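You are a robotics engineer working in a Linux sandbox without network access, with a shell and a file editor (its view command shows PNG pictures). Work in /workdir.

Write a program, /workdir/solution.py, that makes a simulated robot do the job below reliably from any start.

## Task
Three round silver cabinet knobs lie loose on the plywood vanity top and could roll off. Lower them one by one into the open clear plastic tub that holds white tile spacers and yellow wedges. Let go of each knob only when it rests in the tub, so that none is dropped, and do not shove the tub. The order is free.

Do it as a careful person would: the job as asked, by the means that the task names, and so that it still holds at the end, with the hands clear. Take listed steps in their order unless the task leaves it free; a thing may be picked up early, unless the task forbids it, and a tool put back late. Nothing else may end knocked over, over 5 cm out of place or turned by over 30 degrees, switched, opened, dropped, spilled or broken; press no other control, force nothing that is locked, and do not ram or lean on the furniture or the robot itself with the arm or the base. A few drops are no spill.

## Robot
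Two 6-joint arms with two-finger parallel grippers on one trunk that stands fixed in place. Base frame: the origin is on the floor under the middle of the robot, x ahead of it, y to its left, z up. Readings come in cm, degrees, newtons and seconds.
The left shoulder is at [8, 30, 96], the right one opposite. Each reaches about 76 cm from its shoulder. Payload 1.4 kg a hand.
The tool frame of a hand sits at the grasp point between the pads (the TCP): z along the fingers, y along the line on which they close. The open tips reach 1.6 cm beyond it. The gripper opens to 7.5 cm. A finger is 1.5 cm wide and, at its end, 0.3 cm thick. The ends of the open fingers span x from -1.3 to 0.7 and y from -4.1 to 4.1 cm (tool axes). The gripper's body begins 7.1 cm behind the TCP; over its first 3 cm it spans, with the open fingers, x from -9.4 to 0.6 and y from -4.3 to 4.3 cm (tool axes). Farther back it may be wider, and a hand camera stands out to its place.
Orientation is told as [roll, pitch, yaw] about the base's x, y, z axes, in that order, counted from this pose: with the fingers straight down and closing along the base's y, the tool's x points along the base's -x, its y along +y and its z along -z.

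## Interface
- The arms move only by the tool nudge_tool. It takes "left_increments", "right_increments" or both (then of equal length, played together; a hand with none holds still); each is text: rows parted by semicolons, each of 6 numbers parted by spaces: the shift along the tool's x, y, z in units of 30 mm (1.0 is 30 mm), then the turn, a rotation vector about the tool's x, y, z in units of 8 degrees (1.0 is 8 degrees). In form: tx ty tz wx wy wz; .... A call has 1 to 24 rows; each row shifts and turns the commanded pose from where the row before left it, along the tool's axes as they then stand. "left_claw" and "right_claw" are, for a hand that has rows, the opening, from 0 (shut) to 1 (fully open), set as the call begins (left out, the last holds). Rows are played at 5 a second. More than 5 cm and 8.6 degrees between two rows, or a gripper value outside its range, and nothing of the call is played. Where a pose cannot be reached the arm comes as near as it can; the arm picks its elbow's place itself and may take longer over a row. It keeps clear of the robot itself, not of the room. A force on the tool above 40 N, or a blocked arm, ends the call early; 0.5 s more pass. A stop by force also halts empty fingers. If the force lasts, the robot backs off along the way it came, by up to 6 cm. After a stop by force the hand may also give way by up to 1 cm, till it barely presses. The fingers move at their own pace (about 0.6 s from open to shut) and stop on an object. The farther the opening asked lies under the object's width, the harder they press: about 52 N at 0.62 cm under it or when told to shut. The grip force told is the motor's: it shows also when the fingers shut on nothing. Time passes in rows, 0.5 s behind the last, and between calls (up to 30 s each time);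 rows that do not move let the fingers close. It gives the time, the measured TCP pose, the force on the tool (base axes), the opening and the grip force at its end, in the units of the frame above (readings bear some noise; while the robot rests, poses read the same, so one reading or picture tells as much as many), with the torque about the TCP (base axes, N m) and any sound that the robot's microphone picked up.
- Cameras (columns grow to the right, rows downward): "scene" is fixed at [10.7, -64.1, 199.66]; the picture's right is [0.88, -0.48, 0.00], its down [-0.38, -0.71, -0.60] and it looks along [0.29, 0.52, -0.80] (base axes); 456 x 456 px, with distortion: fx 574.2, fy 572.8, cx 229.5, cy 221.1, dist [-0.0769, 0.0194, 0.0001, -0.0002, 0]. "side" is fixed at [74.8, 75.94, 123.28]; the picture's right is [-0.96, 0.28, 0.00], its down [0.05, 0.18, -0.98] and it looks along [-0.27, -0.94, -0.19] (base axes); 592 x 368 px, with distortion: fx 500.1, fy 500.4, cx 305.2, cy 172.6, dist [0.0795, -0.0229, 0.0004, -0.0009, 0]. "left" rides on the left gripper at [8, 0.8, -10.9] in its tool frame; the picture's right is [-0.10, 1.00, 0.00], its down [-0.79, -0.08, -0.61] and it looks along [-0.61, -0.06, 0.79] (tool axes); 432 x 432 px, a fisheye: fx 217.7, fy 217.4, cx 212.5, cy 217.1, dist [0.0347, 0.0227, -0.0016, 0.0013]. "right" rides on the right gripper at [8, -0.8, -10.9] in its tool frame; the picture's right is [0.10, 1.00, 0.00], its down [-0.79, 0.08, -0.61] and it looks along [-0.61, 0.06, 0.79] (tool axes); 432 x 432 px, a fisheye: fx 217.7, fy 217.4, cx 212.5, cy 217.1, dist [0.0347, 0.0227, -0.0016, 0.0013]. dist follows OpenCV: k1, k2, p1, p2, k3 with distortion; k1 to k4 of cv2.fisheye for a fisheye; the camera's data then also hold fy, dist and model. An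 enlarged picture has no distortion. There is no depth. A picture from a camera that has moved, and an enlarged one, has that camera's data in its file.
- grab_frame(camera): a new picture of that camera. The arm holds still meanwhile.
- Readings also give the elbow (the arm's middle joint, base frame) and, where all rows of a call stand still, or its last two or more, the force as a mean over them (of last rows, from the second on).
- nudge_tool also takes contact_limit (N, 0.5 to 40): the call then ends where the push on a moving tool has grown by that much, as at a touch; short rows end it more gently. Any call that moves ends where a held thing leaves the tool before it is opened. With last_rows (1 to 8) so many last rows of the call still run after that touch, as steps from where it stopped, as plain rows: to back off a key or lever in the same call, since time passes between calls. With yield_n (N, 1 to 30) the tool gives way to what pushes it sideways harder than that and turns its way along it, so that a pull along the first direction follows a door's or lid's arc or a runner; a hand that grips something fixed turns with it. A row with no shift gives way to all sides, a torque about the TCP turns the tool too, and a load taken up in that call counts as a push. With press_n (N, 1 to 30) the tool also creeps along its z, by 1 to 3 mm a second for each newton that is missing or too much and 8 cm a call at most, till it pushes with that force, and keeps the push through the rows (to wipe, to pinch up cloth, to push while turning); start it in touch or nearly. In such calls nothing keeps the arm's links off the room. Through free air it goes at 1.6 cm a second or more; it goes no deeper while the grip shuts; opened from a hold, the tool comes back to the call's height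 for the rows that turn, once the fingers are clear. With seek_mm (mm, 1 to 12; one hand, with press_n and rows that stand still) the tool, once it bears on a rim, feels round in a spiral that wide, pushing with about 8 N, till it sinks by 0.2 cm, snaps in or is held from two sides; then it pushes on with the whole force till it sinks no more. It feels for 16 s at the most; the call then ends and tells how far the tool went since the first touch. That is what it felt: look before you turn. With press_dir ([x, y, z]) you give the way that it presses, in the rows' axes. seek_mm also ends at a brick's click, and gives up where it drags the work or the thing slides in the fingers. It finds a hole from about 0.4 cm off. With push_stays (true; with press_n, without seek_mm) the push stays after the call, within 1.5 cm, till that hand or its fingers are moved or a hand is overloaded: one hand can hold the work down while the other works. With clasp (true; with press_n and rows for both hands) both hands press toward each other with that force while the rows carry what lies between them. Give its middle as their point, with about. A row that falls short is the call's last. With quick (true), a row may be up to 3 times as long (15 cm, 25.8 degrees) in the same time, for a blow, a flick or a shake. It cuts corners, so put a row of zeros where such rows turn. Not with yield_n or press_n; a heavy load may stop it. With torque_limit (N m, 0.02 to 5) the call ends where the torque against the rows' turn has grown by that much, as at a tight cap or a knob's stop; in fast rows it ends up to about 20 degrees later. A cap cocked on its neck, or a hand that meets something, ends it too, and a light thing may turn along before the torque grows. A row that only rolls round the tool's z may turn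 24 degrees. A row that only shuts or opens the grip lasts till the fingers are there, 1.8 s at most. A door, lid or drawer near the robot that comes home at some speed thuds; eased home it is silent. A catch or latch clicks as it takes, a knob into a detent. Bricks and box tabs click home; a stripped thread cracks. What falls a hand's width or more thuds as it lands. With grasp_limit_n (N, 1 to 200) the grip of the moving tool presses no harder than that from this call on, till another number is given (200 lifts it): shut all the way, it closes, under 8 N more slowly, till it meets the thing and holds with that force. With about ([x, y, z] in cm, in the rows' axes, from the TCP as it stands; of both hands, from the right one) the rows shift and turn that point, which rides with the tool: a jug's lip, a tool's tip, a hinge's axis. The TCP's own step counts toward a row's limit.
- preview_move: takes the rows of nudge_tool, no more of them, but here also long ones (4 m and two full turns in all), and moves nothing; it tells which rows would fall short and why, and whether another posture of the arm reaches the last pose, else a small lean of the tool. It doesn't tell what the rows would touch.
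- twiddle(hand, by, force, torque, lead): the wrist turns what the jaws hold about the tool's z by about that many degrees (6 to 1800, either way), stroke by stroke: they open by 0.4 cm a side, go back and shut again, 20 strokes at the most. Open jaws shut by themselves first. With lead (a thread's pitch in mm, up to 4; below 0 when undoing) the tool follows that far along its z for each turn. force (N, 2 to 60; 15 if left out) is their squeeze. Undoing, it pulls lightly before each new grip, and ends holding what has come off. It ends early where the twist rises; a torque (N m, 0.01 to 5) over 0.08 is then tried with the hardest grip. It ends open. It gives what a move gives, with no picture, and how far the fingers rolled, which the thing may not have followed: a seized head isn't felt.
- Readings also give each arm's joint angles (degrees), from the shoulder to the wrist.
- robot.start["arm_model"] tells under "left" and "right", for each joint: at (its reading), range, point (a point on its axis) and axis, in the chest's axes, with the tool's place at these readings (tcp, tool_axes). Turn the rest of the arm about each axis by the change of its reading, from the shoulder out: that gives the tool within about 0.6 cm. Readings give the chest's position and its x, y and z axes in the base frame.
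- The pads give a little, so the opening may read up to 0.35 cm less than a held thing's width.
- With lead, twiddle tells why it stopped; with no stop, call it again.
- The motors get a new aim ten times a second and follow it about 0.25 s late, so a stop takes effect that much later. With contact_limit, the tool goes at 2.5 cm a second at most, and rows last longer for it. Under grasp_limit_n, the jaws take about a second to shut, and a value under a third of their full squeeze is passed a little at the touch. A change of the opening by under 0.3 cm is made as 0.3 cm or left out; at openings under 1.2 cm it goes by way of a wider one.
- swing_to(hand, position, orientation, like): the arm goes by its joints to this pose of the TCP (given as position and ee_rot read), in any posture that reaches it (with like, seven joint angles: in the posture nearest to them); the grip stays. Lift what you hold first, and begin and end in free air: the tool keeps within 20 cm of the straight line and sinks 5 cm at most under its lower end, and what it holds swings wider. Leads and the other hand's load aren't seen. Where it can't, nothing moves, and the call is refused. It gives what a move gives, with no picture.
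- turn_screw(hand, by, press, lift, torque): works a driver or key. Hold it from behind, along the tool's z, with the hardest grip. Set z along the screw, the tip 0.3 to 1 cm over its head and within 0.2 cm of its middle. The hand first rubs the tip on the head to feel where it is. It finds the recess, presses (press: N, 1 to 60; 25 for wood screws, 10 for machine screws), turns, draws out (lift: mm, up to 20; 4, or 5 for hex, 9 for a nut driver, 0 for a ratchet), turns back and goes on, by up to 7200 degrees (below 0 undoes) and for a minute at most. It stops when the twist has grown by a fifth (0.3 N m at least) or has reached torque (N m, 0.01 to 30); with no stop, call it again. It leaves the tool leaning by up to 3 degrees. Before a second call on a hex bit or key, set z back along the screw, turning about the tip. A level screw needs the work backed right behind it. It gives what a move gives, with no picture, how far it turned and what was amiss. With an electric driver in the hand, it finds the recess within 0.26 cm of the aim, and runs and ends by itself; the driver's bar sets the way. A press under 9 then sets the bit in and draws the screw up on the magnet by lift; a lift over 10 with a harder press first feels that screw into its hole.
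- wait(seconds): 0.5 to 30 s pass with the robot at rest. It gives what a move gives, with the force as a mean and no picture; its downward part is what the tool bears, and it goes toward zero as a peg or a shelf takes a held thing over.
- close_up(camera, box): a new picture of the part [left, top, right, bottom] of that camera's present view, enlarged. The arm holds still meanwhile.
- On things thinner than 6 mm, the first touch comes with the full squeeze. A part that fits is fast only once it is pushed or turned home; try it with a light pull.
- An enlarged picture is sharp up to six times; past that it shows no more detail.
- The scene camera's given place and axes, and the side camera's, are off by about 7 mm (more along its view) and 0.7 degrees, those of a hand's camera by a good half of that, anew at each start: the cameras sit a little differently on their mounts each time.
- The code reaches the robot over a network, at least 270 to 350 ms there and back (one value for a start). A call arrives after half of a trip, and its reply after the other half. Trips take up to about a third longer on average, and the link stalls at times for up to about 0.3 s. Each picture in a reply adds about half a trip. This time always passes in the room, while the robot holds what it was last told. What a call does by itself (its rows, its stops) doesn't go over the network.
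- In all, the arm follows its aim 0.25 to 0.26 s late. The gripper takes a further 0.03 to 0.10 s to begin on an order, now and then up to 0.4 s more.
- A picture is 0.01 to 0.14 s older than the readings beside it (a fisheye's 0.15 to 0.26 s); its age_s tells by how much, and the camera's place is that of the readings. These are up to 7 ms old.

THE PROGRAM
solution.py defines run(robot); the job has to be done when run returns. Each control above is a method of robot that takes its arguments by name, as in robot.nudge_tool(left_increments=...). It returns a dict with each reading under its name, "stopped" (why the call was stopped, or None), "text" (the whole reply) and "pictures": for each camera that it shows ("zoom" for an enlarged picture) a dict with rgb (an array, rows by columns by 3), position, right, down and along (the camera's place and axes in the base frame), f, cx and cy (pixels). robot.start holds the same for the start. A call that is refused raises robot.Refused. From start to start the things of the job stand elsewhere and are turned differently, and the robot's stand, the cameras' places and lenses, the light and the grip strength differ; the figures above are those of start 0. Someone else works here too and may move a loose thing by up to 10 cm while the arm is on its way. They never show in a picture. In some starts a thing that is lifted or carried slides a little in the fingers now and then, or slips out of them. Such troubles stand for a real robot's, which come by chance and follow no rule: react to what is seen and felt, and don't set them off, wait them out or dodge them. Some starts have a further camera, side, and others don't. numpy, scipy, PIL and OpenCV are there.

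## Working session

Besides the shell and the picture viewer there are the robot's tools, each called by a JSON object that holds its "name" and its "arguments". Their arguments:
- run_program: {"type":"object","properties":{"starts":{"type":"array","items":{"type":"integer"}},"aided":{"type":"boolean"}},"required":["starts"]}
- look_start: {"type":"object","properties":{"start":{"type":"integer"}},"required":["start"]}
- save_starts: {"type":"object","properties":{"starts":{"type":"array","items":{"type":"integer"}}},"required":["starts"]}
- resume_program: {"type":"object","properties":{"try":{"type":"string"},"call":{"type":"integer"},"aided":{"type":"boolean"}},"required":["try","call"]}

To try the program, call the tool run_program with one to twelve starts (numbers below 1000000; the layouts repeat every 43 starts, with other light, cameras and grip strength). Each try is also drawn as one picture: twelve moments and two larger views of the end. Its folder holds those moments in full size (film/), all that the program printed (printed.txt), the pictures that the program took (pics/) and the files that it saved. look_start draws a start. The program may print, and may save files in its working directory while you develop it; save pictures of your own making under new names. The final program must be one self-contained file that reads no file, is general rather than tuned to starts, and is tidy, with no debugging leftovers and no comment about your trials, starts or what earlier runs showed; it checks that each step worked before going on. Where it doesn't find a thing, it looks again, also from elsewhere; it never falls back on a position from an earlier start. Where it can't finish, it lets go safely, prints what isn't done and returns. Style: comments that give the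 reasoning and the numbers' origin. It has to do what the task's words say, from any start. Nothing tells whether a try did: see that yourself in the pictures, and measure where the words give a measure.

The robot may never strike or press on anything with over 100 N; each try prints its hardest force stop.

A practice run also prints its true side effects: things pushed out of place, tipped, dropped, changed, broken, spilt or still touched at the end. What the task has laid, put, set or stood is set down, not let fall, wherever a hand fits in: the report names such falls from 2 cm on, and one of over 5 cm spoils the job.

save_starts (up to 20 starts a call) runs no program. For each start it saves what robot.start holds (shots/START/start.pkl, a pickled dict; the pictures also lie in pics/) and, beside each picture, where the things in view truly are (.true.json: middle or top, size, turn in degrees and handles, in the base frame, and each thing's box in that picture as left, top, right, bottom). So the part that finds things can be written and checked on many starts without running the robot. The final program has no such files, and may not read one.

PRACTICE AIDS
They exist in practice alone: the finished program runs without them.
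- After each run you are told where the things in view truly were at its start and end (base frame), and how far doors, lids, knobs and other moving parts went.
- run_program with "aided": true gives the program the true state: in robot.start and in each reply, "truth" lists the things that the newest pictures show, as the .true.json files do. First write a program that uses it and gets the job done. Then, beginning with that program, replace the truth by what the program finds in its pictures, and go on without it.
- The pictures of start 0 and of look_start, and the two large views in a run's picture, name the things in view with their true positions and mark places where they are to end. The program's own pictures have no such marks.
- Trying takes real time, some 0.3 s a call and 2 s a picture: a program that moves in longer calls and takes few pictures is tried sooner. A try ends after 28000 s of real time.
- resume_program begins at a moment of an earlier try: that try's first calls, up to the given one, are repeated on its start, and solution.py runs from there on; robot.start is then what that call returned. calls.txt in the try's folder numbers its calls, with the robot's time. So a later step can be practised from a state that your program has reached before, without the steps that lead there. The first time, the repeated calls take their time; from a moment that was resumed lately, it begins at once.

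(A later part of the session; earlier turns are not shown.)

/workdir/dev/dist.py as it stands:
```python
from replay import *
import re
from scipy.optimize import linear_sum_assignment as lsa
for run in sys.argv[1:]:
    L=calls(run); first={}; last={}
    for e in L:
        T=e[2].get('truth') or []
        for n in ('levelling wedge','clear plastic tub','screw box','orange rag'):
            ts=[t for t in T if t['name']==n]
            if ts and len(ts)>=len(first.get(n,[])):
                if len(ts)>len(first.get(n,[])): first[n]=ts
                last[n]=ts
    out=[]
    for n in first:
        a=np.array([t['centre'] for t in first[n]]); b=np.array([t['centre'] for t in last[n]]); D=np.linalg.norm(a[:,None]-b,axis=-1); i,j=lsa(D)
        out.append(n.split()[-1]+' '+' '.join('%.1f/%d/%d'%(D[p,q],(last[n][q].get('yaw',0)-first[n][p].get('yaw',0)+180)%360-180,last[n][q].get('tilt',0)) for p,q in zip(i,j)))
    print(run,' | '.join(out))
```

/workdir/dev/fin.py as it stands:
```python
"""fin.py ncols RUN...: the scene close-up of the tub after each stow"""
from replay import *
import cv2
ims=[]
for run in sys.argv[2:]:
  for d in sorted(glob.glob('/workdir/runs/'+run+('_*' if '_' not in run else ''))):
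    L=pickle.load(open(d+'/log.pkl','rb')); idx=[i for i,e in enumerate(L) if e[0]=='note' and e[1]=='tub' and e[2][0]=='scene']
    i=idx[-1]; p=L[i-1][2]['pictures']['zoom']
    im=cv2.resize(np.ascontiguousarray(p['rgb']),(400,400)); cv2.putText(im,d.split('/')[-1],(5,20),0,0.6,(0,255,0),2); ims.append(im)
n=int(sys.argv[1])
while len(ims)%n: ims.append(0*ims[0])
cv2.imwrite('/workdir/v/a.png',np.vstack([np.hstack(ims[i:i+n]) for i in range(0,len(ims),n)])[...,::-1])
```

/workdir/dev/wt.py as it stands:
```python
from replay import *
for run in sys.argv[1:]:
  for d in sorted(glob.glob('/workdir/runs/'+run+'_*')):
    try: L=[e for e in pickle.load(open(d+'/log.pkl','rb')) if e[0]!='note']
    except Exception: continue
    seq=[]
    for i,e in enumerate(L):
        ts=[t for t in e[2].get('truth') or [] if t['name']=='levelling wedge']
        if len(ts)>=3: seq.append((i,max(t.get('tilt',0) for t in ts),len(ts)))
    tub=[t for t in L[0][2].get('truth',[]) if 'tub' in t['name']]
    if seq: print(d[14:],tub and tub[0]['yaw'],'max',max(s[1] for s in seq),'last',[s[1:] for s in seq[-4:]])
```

{"name": "run_program", "arguments": {"starts": [130,101,148,129,99,102,92,138], "aided": true}}

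```text
start 130: the program ran to its end; ended at 360 s after 235 calls; force stops 0; side effects: none; picture: runs/039_start130/film.png
truly, at the start (base frame, cm): cabinet knob middle [56.1, 27.4, 90.8], turned 81.0 degrees; clear plastic tub middle [61.5, 0.7, 93.5], turned -90.0 degrees; cabinet knob middle [50.3, -3.7, 90.8], turned -38.0 degrees; cabinet knob middle [47.3, 20.5, 90.8], turned 98.0 degrees; construction screw middle [45.9, -19.5, 90.4], turned -88.0 degrees; construction screw middle [45.9, -19.5, 91.2], turned 92.0 degrees; construction screw middle [45.9, -19.5, 92.0], turned -88.0 degrees; construction screw middle [45.9, -19.5, 92.8], turned 91.0 degrees; construction screw middle [47.0, -20.1, 90.4], turned 92.0 degrees; construction screw middle [45.9, -19.5, 93.6], turned -88.0 degrees; construction screw middle [47.0, -20.1, 91.2], turned -88.0 degrees; construction screw middle [47.0, -20.1, 92.0], turned 92.0 degrees; construction screw middle [47.0, -20.1, 92.8], turned -88.0 degrees; construction screw middle [47.0, -20.1, 93.6], turned 91.0 degrees; construction screw middle [48.0, -19.4, 90.4], turned -89.0 degrees; construction screw middle [48.0, -19.4, 91.2], turned 92.0 degrees
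truly, at the end (base frame, cm): cabinet knob middle [63.5, -2.7, 92.9], turned -157.0 degrees; clear plastic tub middle [61.5, 0.7, 93.5], turned -90.0 degrees; cabinet knob middle [64.2, 0.5, 93.5], turned -47.0 degrees; cabinet knob middle [61.2, 1.9, 93.7], turned 98.0 degrees; bit holder middle [48.6, -21.5, 94.7], turned -88.0 degrees
truly, parts that move: screw box lid turns from 0 (shut) to 168 (open) degrees: -0 at the start, -0 to -0 on the way, -0 at the end; left chest top drawer slides from 0 (shut) to 412 (open) mm: 0 at the start, 0 to 0 on the way, 0 at the end
Setback: the knob may have been moved.
Setback: a knob slipped out of the fingers.
3 of 3 knobs were set down in the tub.

start 101: the program ran to its end; ended at 316 s after 197 calls; force stops 0; side effects: none; picture: runs/039_start101/film.png
truly, at the start (base frame, cm): cabinet knob middle [41.9, 8.0, 90.8], turned 34.0 degrees; clear plastic tub middle [59.7, -0.3, 93.5], turned -88.0 degrees; cabinet knob middle [48.4, -7.3, 90.8], turned -78.0 degrees; cabinet knob middle [58.1, 12.3, 90.8], turned -26.0 degrees; construction screw middle [45.9, -19.5, 90.4], turned -88.0 degrees; construction screw middle [45.9, -19.5, 91.2], turned 92.0 degrees; construction screw middle [45.9, -19.5, 92.0], turned -88.0 degrees; construction screw middle [45.9, -19.5, 92.8], turned 91.0 degrees; construction screw middle [47.0, -20.1, 90.4], turned 92.0 degrees; construction screw middle [45.9, -19.5, 93.6], turned -88.0 degrees; construction screw middle [47.0, -20.1, 91.2], turned -88.0 degrees; construction screw middle [47.0, -20.1, 92.0], turned 92.0 degrees; construction screw middle [47.0, -20.1, 92.8], turned -88.0 degrees; construction screw middle [47.0, -20.1, 93.6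], turned 91.0 degrees; construction screw middle [48.0, -19.4, 90.4], turned -89.0 degrees; construction screw middle [48.0, -19.4, 91.2], turned 92.0 degrees
truly, at the end (base frame, cm): cabinet knob middle [59.8, -3.6, 94.0], turned -3.0 degrees; clear plastic tub middle [59.7, -0.3, 93.5], turned -88.0 degrees; cabinet knob middle [62.8, -0.2, 93.6], turned -76.0 degrees; cabinet knob middle [58.9, 0.3, 93.7], turned 47.0 degrees; construction screw middle [45.9, -19.5, 93.6], turned -88.0 degrees; construction screw middle [45.9, -19.5, 92.8], turned 91.0 degrees; construction screw middle [45.9, -19.5, 92.0], turned -88.0 degrees; construction screw middle [47.0, -20.1, 93.6], turned 91.0 degrees; bit holder middle [48.6, -21.5, 94.7], turned -88.0 degrees; construction screw middle [47.0, -20.1, 92.8], turned -88.0 degrees; construction screw middle [45.9, -19.5, 90.4], turned -88.0 degrees; screw box middle [48.5, -19.7, 98.0], turned -88.0 degrees; construction screw middle [48.0, -19.4, 93.6], turned -89.0 degrees; construction screw middle [48.0, -19.4, 92.8], turned 92.0 degrees; construction screw middle [48.0, -19.4, 92.0], turned -88.0 degrees; construction screw middle [49.0, -20.0, 93.6], turned 92.0 degrees
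truly, parts that move: screw box lid turns from 0 (shut) to 168 (open) degrees: -0 at the start, -0 to -0 on the way, -0 at the end; left chest top drawer slides from 0 (shut) to 412 (open) mm: 0 at the start, 0 to 0 on the way, 0 at the end
Setback: a knob slipped out of the fingers.
3 of 3 knobs were set down in the tub.

start 148: the program ran to its end; ended at 277 s after 187 calls; force stops 0; side effects: none; picture: runs/039_start148/film.png
truly, at the start (base frame, cm): cabinet knob middle [47.4, 18.4, 90.8], turned -32.0 degrees; clear plastic tub middle [64.3, 1.2, 93.5], turned -90.0 degrees; cabinet knob middle [47.4, 0.4, 90.8], turned 84.0 degrees; cabinet knob middle [62.9, 11.7, 90.8], turned -71.0 degrees; construction screw middle [50.9, -19.5, 90.4], turned -88.0 degrees; construction screw middle [50.9, -19.5, 91.2], turned 92.0 degrees; construction screw middle [50.9, -19.5, 92.0], turned -88.0 degrees; construction screw middle [52.0, -20.1, 90.4], turned 92.0 degrees; construction screw middle [50.9, -19.5, 92.8], turned 91.0 degrees; construction screw middle [52.0, -20.1, 91.2], turned -88.0 degrees; construction screw middle [52.0, -20.1, 92.0], turned 92.0 degrees; construction screw middle [50.9, -19.5, 93.6], turned -88.0 degrees; construction screw middle [52.0, -20.1, 92.8], turned -88.0 degrees; construction screw middle [52.0, -20.1, 93.6], turned 91.0 degrees; construction screw middle [53.0, -19.4, 90.4], turned -89.0 degrees; construction screw middle [53.0, -19.4, 91.2], turned 92.0 degrees
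truly, at the end (base frame, cm): cabinet knob middle [67.3, 4.0, 93.8], turned -59.0 degrees; clear plastic tub middle [64.3, 1.2, 93.5], turned -90.0 degrees; cabinet knob middle [68.1, 0.3, 93.6], turned 47.0 degrees; cabinet knob middle [64.6, 1.2, 93.5], turned -7.0 degrees; construction screw middle [50.9, -19.5, 93.6], turned -88.0 degrees; construction screw middle [50.9, -19.5, 92.8], turned 91.0 degrees; construction screw middle [50.9, -19.5, 92.0], turned -88.0 degrees; construction screw middle [52.0, -20.1, 93.6], turned 91.0 degrees; construction screw middle [50.9, -19.5, 90.4], turned -88.0 degrees; construction screw middle [52.0, -20.1, 92.8], turned -88.0 degrees; bit holder middle [53.6, -21.5, 94.7], turned -88.0 degrees
truly, parts that move: screw box lid turns from 0 (shut) to 168 (open) degrees: -0 at the start, -0 to -0 on the way, -0 at the end; left chest top drawer slides from 0 (shut) to 412 (open) mm: 0 at the start, 0 to 0 on the way, 0 at the end
3 of 3 knobs were set down in the tub.

start 129: the program ran to its end; ended at 267 s after 185 calls; force stops 0; side effects: none; picture: runs/039_start129/film.png
truly, at the start (base frame, cm): cabinet knob middle [54.1, 18.9, 90.8], turned 76.0 degrees; clear plastic tub middle [66.5, 4.9, 93.5], turned -94.0 degrees; cabinet knob middle [46.7, -11.1, 90.8], turned -66.0 degrees; cabinet knob middle [52.0, -1.1, 90.8], turned 30.0 degrees; construction screw middle [50.9, -19.5, 90.4], turned -88.0 degrees; construction screw middle [50.9, -19.5, 91.2], turned 92.0 degrees; construction screw middle [50.9, -19.5, 92.0], turned -88.0 degrees; construction screw middle [52.0, -20.1, 90.4], turned 92.0 degrees; construction screw middle [50.9, -19.5, 92.8], turned 91.0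 degrees; construction screw middle [52.0, -20.1, 91.2], turned -88.0 degrees; construction screw middle [50.9, -19.5, 93.6], turned -88.0 degrees; construction screw middle [52.0, -20.1, 92.0], turned 92.0 degrees; construction screw middle [52.0, -20.1, 92.8], turned -88.0 degrees; construction screw middle [52.0, -20.1, 93.6], turned 91.0 degrees; construction screw middle [53.0, -19.4, 90.4], turned -89.0 degrees; construction screw middle [53.0, -19.4, 91.2], turned 92.0 degrees
truly, at the end (base frame, cm): cabinet knob middle [66.8, 1.9, 93.9], turned 64.0 degrees; clear plastic tub middle [66.5, 4.9, 93.5], turned -94.0 degrees; cabinet knob middle [69.4, 4.6, 93.5], turned -23.0 degrees; cabinet knob middle [66.2, 5.8, 93.7], turned 63.0 degrees
truly, parts that move: screw box lid turns from 0 (shut) to 168 (open) degrees: -0 at the start, -0 to -0 on the way, -0 at the end
3 of 3 knobs were set down in the tub.

start 99: the program ran to its end; ended at 352 s after 231 calls; force stops 0; side effects: none; picture: runs/039_start99/film.png
truly, at the start (base frame, cm): cabinet knob middle [63.6, 17.9, 90.8], turned -30.0 degrees; clear plastic tub middle [64.0, -1.2, 93.5], turned -58.0 degrees; cabinet knob middle [54.5, -16.2, 90.8], turned -177.0 degrees; cabinet knob middle [46.1, 0.2, 90.8], turned -62.0 degrees; construction screw middle [50.9, -24.5, 90.4], turned -88.0 degrees; construction screw middle [50.9, -24.5, 92.0], turned -88.0 degrees; construction screw middle [50.9, -24.5, 92.8], turned 91.0 degrees; construction screw middle [50.9, -24.5, 93.6], turned -88.0 degrees; construction screw middle [52.0, -25.1, 90.4], turned 92.0 degrees; construction screw middle [52.0, -25.1, 91.2], turned -88.0 degrees; construction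 screw middle [52.0, -25.1, 92.8], turned -88.0 degrees; construction screw middle [52.0, -25.1, 93.6], turned 91.0 degrees; construction screw middle [53.0, -24.4, 90.4], turned -89.0 degrees; construction screw middle [53.0, -24.4, 91.2], turned 92.0 degrees; construction screw middle [53.0, -24.4, 92.0], turned -88.0 degrees; construction screw middle [53.0, -24.4, 92.8], turned 92.0 degrees
truly, at the end (base frame, cm): cabinet knob middle [65.7, -3.9, 93.9], turned -68.0 degrees; clear plastic tub middle [64.0, -1.2, 93.5], turned -58.0 degrees; cabinet knob middle [63.5, -0.8, 93.4], turned 161.0 degrees; cabinet knob middle [65.1, 1.9, 93.8], turned -55.0 degrees; construction screw middle [50.9, -24.5, 93.6], turned -88.0 degrees; construction screw middle [50.9, -24.5, 92.8], turned 91.0 degrees; construction screw middle [50.9, -24.5, 92.0], turned -88.0 degrees; construction screw middle [50.9, -24.5, 91.2], turned 92.0 degrees; construction screw middle [50.9, -24.5, 90.4], turned -88.0 degrees; construction screw middle [52.0, -25.1, 93.6], turned 91.0 degrees; construction screw middle [52.0, -25.1, 92.8], turned -88.0 degrees; construction screw middle [52.0, -25.1, 92.0], turned 92.0 degrees; construction screw middle [52.0, -25.1, 91.2], turned -88.0 degrees; construction screw middle [52.0, -25.1, 90.4], turned 92.0 degrees; bit holder middle [53.6, -26.5, 94.7], turned -88.0 degrees; construction screw middle [53.0, -24.4, 93.6], turned -89.0 degrees
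truly, parts that move: screw box lid turns from 0 (shut) to 168 (open) degrees: -0 at the start, -0 to -0 on the way, -0 at the end
Setback: the knob is not where it was.
Setback: a knob slipped out of the fingers.
3 of 3 knobs were set down in the tub.

start 102: the program ran to its end; ended at 419 s after 296 calls; force stops 0; side effects: none; picture: runs/039_start102/film.png
truly, at the start (base frame, cm): cabinet knob middle [51.5, 21.1, 90.8], turned -64.0 degrees; clear plastic tub middle [66.0, -7.1, 93.5], turned -15.0 degrees; cabinet knob middle [49.4, -13.9, 90.8], turned 79.0 degrees; cabinet knob middle [53.7, -5.7, 90.8], turned 66.0 degrees; construction screw middle [50.9, -24.5, 90.4], turned -88.0 degrees; construction screw middle [50.9, -24.5, 91.2], turned 92.0 degrees; construction screw middle [50.9, -24.5, 92.0], turned -88.0 degrees; construction screw middle [50.9, -24.5, 92.8], turned 91.0 degrees; construction screw middle [52.0, -25.1, 90.4], turned 92.0 degrees; construction screw middle [52.0, -25.1, 91.2], turned -88.0 degrees; construction screw middle [52.0, -25.1, 92.0], turned 92.0 degrees; construction screw middle [52.0, -25.1, 92.8], turned -88.0 degrees; construction screw middle [52.0, -25.1, 93.6], turned 91.0 degrees; construction screw middle [53.0, -24.4, 90.4], turned -89.0 degrees; construction screw middle [53.0, -24.4, 91.2], turned 92.0 degrees; construction screw middle [53.0, -24.4, 92.0], turned -88.0 degrees
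truly, at the end (base frame, cm): cabinet knob middle [65.8, -9.5, 93.6], turned -129.0 degrees; clear plastic tub middle [66.0, -7.1, 93.5], turned -15.0 degrees; cabinet knob middle [68.7, -4.0, 93.1], turned -159.0 degrees; cabinet knob middle [69.1, -8.4, 93.9], turned 71.0 degrees; construction screw middle [50.9, -24.5, 92.8], turned 91.0 degrees; construction screw middle [50.9, -24.5, 92.0], turned -88.0 degrees; construction screw middle [50.9, -24.5, 91.2], turned 92.0 degrees; construction screw middle [52.0, -25.1, 93.6], turned 91.0 degrees; construction screw middle [50.9, -24.5, 90.4], turned -88.0 degrees; construction screw middle [52.0, -25.1, 92.8], turned -88.0 degrees; construction screw middle [52.0, -25.1, 92.0], turned 92.0 degrees; bit holder middle [53.6, -26.5, 94.7], turned -88.0 degrees; construction screw middle [52.0, -25.1, 91.2], turned -88.0 degrees; construction screw middle [52.0, -25.1, 90.4], turned 92.0 degrees; construction screw middle [53.0, -24.4, 93.6], turned -89.0 degrees; screw box middle [53.5, -24.7, 98.0], turned -88.0 degrees
truly, parts that move: left chest top drawer slides from 0 (shut) to 412 (open) mm: 0 at the start, 0 to 0 on the way, 0 at the end; screw box lid turns from 0 (shut) to 168 (open) degrees: -0 at the start, -0 to -0 on the way, -0 at the end
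Setback: the knob is not where it was.
3 of 3 knobs were set down in the tub.

start 92: the program ran to its end; ended at 369 s after 255 calls; force stops 0; side effects: none; picture: runs/039_start92/film.png
truly, at the start (base frame, cm): cabinet knob middle [56.9, 24.5, 90.8], turned -23.0 degrees; clear plastic tub middle [66.4, -0.1, 93.5], turned -77.0 degrees; cabinet knob middle [53.6, -7.6, 90.8], turned -135.0 degrees; cabinet knob middle [48.6, 18.8, 90.8], turned 131.0 degrees; construction screw middle [50.9, -19.5, 90.4], turned -88.0 degrees; construction screw middle [50.9, -19.5, 91.2], turned 92.0 degrees; construction screw middle [50.9, -19.5, 92.0], turned -88.0 degrees; construction screw middle [52.0, -20.1, 90.4], turned 92.0 degrees; construction screw middle [50.9, -19.5, 92.8], turned 91.0 degrees; construction screw middle [52.0, -20.1, 91.2], turned -88.0 degrees; construction screw middle [52.0, -20.1, 92.0], turned 92.0 degrees; construction screw middle [50.9, -19.5, 93.6], turned -88.0 degrees; construction screw middle [52.0, -20.1, 92.8], turned -88.0 degrees; construction screw middle [52.0, -20.1, 93.6], turned 91.0 degrees; construction screw middle [53.0, -19.4, 90.4], turned -89.0 degrees; construction screw middle [53.0, -19.4, 91.2], turned 92.0 degrees
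truly, at the end (base frame, cm): cabinet knob middle [69.9, -0.2, 93.7], turned -67.0 degrees; clear plastic tub middle [66.4, -0.1, 93.5], turned -77.0 degrees; cabinet knob middle [66.6, 0.1, 93.5], turned -122.0 degrees; cabinet knob middle [68.1, 3.2, 93.9], turned 106.0 degrees; construction screw middle [50.9, -19.5, 93.6], turned -88.0 degrees; construction screw middle [50.9, -19.5, 92.8], turned 91.0 degrees; construction screw middle [50.9, -19.5, 92.0], turned -88.0 degrees; construction screw middle [50.9, -19.5, 91.2], turned 92.0 degrees; construction screw middle [52.0, -20.1, 93.6], turned 91.0 degrees; construction screw middle [50.9, -19.5, 90.4], turned -88.0 degrees; construction screw middle [52.0, -20.1, 92.8], turned -88.0 degrees; bit holder middle [53.6, -21.5, 94.7], turned -88.0 degrees; construction screw middle [52.0, -20.1, 92.0], turned 92.0 degrees; construction screw middle [52.0, -20.1, 91.2], turned -88.0 degrees; construction screw middle [52.0, -20.1, 90.4], turned 92.0 degrees
truly, parts that move: left chest top drawer slides from 0 (shut) to 412 (open) mm: 0 at the start, 0 to 0 on the way, 0 at the end; screw box lid turns from 0 (shut) to 168 (open) degrees: -0 at the start, -0 to -0 on the way, -0 at the end
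3 of 3 knobs were set down in the tub.

start 138: the program ran to its end; ended at 507 s after 338 calls; force stops 0; side effects: none; picture: runs/039_start138/film.png
truly, at the start (base frame, cm): cabinet knob middle [59.9, 15.5, 90.8], turned 156.0 degrees; clear plastic tub middle [63.0, -2.4, 93.5], turned -2.0 degrees; cabinet knob middle [49.8, -15.5, 90.8], turned -10.0 degrees; cabinet knob middle [41.1, 3.1, 90.8], turned -2.0 degrees; construction screw middle [45.9, -24.5, 90.4], turned -88.0 degrees; construction screw middle [45.9, -24.5, 91.2], turned 92.0 degrees; construction screw middle [45.9, -24.5, 92.0], turned -88.0 degrees; construction screw middle [45.9, -24.5, 92.8], turned 91.0 degrees; construction screw middle [47.0, -25.1, 90.4], turned 92.0 degrees; construction screw middle [45.9, -24.5, 93.6], turned -88.0 degrees; construction screw middle [47.0, -25.1, 91.2], turned -88.0 degrees; construction screw middle [47.0, -25.1, 92.0], turned 92.0 degrees; construction screw middle [47.0, -25.1, 92.8], turned -88.0 degrees; construction screw middle [47.0, -25.1, 93.6], turned 91.0 degrees; construction screw middle [48.0, -24.4, 90.4], turned -89.0 degrees; construction screw middle [48.0, -24.4, 91.2], turned 92.0 degrees
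truly, at the end (base frame, cm): cabinet knob middle [66.9, -2.8, 94.0], turned 174.0 degrees; clear plastic tub middle [63.0, -2.4, 93.5], turned -2.0 degrees; cabinet knob middle [63.1, 0.3, 93.5], turned 64.0 degrees; cabinet knob middle [64.2, -4.8, 93.4], turned -39.0 degrees; construction screw middle [45.9, -24.5, 93.6], turned -88.0 degrees; construction screw middle [47.0, -25.1, 93.6], turned 91.0 degrees; bit holder middle [48.6, -26.5, 94.7], turned -88.0 degrees; screw box middle [48.5, -24.7, 98.0], turned -88.0 degrees; construction screw middle [48.0, -24.4, 93.6], turned -89.0 degrees; construction screw middle [49.0, -25.0, 93.6], turned 92.0 degrees; screw box lid middle [48.5, -24.7, 107.3], turned to -0.0 degrees (shut 0.0, open 168.0); construction screw middle [50.0, -24.3, 93.6], turned -88.0 degrees; construction screw middle [51.1, -24.9, 93.6], turned 92.0 degrees
truly, parts that move: screw box lid turns from 0 (shut) to 168 (open) degrees: -0 at the start, -0 to -0 on the way, -0 at the end
Setback: the knob may have been moved.
Setback: the knob may have been moved.
Setback: the knob did not come to rest on the wedges.
3 of 3 knobs were set down in the tub.
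```

```bash
cd /workdir/dev; export OMP_NUM_THREADS=1; python wt.py 039; python rel2.py 039; python dist.py $(ls ../runs | grep ^039) | cut -c1-60;  python fin.py 4 $(ls ../runs | grep ^039)
```

```text
039_start101 -88.0 max 7 last [(7, 5), (7, 5), (7, 5), (7, 5)]
039_start102 -15.0 max 27 last [(0, 3), (23, 4), (23, 4), (23, 4)]
039_start129 -94.0 max 9 last [(0, 4), (0, 4), (0, 4), (0, 3)]
039_start130 -90.0 max 1 last [(0, 5), (0, 5), (0, 5), (0, 5)]
039_start138 -2.0 max 1 last [(0, 5), (0, 5), (0, 4), (0, 5)]
039_start148 -90.0 max 1 last [(0, 5), (0, 5), (0, 5), (0, 5)]
039_start92 -77.0 max 0 last [(0, 4), (0, 4), (0, 4), (0, 4)]
039_start99 -58.0 max 0 last [(0, 4), (0, 4), (0, 4), (0, 4)]
2.0 039_start130 plan[ 3. -0.] true[3.4 0.9] along+3.4 across+1.0 head +76 tilt  86->103 [ 0.   1.1 -1.7]
1.6 039_start102 plan[0.75 2.4 ] true[0.96 2.46] along-1.3 across-0.1 head-111 tilt  15-> 17 [ 0.84  1.07 -0.8 ]
0.6 039_start138 plan[ 0.75 -2.4 ] true[ 0.69 -2.58] along-0.3 across+0.2 head-178 tilt   7->  7 [ 0.49  0.22 -0.3 ]
0.6 039_start148 plan[0.75 3.2 ] true[0.9 3.1] along-1.3 across-0.7 head -92 tilt  22->  8 [ 0.   0.6 -0.1]
0.5 039_start92  plan[ 0. -0.] true[0.12 0.07] along+0.1 across+0.1 head +95 tilt  16->  7 [-0.25  0.26 -0.4 ]
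0.5 039_start148 plan[-3.   2.4] true[-3.   2.7] along+2.6 across-0.3 head -72 tilt  17->  7 [ 0.2  0.3 -0.4]
0.5 039_start129 plan[0.  2.4] true[-0.08  2.6 ] along-0.3 across-0.2 head -90 tilt  16->  7 [ 0.19  0.21 -0.4 ]
0.3 039_start102 plan[ 0.  -1.6] true[ 0.18 -2.23] along+0.2 across-0.2 head-170 tilt   3->  7 [ 0.24 -0.14 -0.2 ]
0.3 039_start99  plan[-2.25  2.4 ] true[-2.18  2.54] along+1.8 across-0.1 head -76 tilt  20->  7 [ 0.14  0.03 -0.3 ]
0.3 039_start92  plan[-3.   2.4] true[-2.76  2.28] along+2.4 across+0.1 head -67 tilt  22->  7 [-0.07  0.12 -0.3 ]
0.3 039_start129 plan[ 3. -0.] true[2.99 0.21] along+3.0 across+0.3 head +72 tilt  11->  7 [-0.02  0.3  -0.1 ]
0.3 039_start130 plan[0.  2.4] true[0.1 2.5] along-0.5 across-0.1 head -91 tilt   9->  7 [ 0.1  0.2 -0.2]
0.3 039_start129 plan[-0.75 -0.8 ] true[-0.76 -0.55] along-0.7 across-0.6 head +92 tilt   6->  9 [-0.11  0.19 -0.2 ]
0.2 039_start101 plan[0.  3.2] true[0.12 3.3 ] along-0.5 across-0.9 head -83 tilt   5->  4 [-0.11 -0.2  -0.1 ]
0.2 039_start99  plan[-0.75 -0.8 ] true[-0.66 -0.3 ] along-0.6 across-0.3 head +96 tilt 105->115 [ 0.05  0.08 -0.2 ]
0.2 039_start99  plan[ 3. -0.] true[ 2.86 -0.14] along+2.9 across-0.0 head +12 tilt  16->  7 [ 0.05  0.08 -0.2 ]
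0.2 039_start148 plan[ 0. -0.] true[0.  0.3] along-0.0 across+0.3 head +85 tilt   2->  7 [ 0.   0.  -0.2]
0.2 039_start130 plan[-0.75 -0.8 ] true[-0.8 -0.7] along-0.8 across-0.7 head +86 tilt   3->  7 [ 0.1  0.1 -0.1]
0.1 039_start92  plan[0.75 3.2 ] true[0.91 3.07] along-1.3 across-0.7 head -87 tilt  14->  9 [-0.07  0.12  0.  ]
0.1 039_start102 plan[ 3. -0.] true[ 3.36 -0.55] along+3.4 across-0.4 head +20 tilt  13->  7 [-0.03  0.1  -0.1 ]
0.1 039_start101 plan[-0.75 -0.8 ] true[-0.63 -0.98] along-0.6 across-1.0 head +91 tilt   2->  6 [ 0.   0.1 -0.1]
0.1 039_start101 plan[ 3. -0.] true[ 3.2  -0.01] along+3.2 across+0.1 head +21 tilt   9->  7 [ 0.1 -0.   0. ]
0.1 039_start138 plan[0.  1.6] true[0.24 1.61] along-0.6 across+0.8 head+174 tilt   1->  6 [-0.   0.1  0. ]
0.1 039_start138 plan[ 3.75 -0.  ] true[ 3.91 -0.26] along+3.9 across-0.1 head +22 tilt  11->  7 [ 0.   0.  -0.1]
039_start101 tub 0.0/0/0 | box 0.0/0/0 | wedge 0.4/2/0 0.1/2
039_start102 tub 0.0/0/0 | box 0.0/0/0 | wedge 0.4/1/23 1.0/
039_start129 tub 0.0/0/0 | box 0.0/0/0 | wedge 0.1/2/0 0.4/1
039_start130 tub 0.0/0/0 | box 0.0/0/0 | wedge 0.2/-3/0 0.4/
039_start138 tub 0.0/0/0 | box 0.0/0/0 | wedge 0.1/0/0 0.7/2
039_start148 tub 0.0/0/0 | box 0.0/0/0 | wedge 0.3/-3/0 0.5/
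039_start92 tub 0.0/0/0 | box 0.0/0/0 | rag 0.0/0/0 | wedge 
039_start99 tub 0.0/0/0 | box 0.0/0/0 | wedge 0.0/0/0 0.0/0/
```

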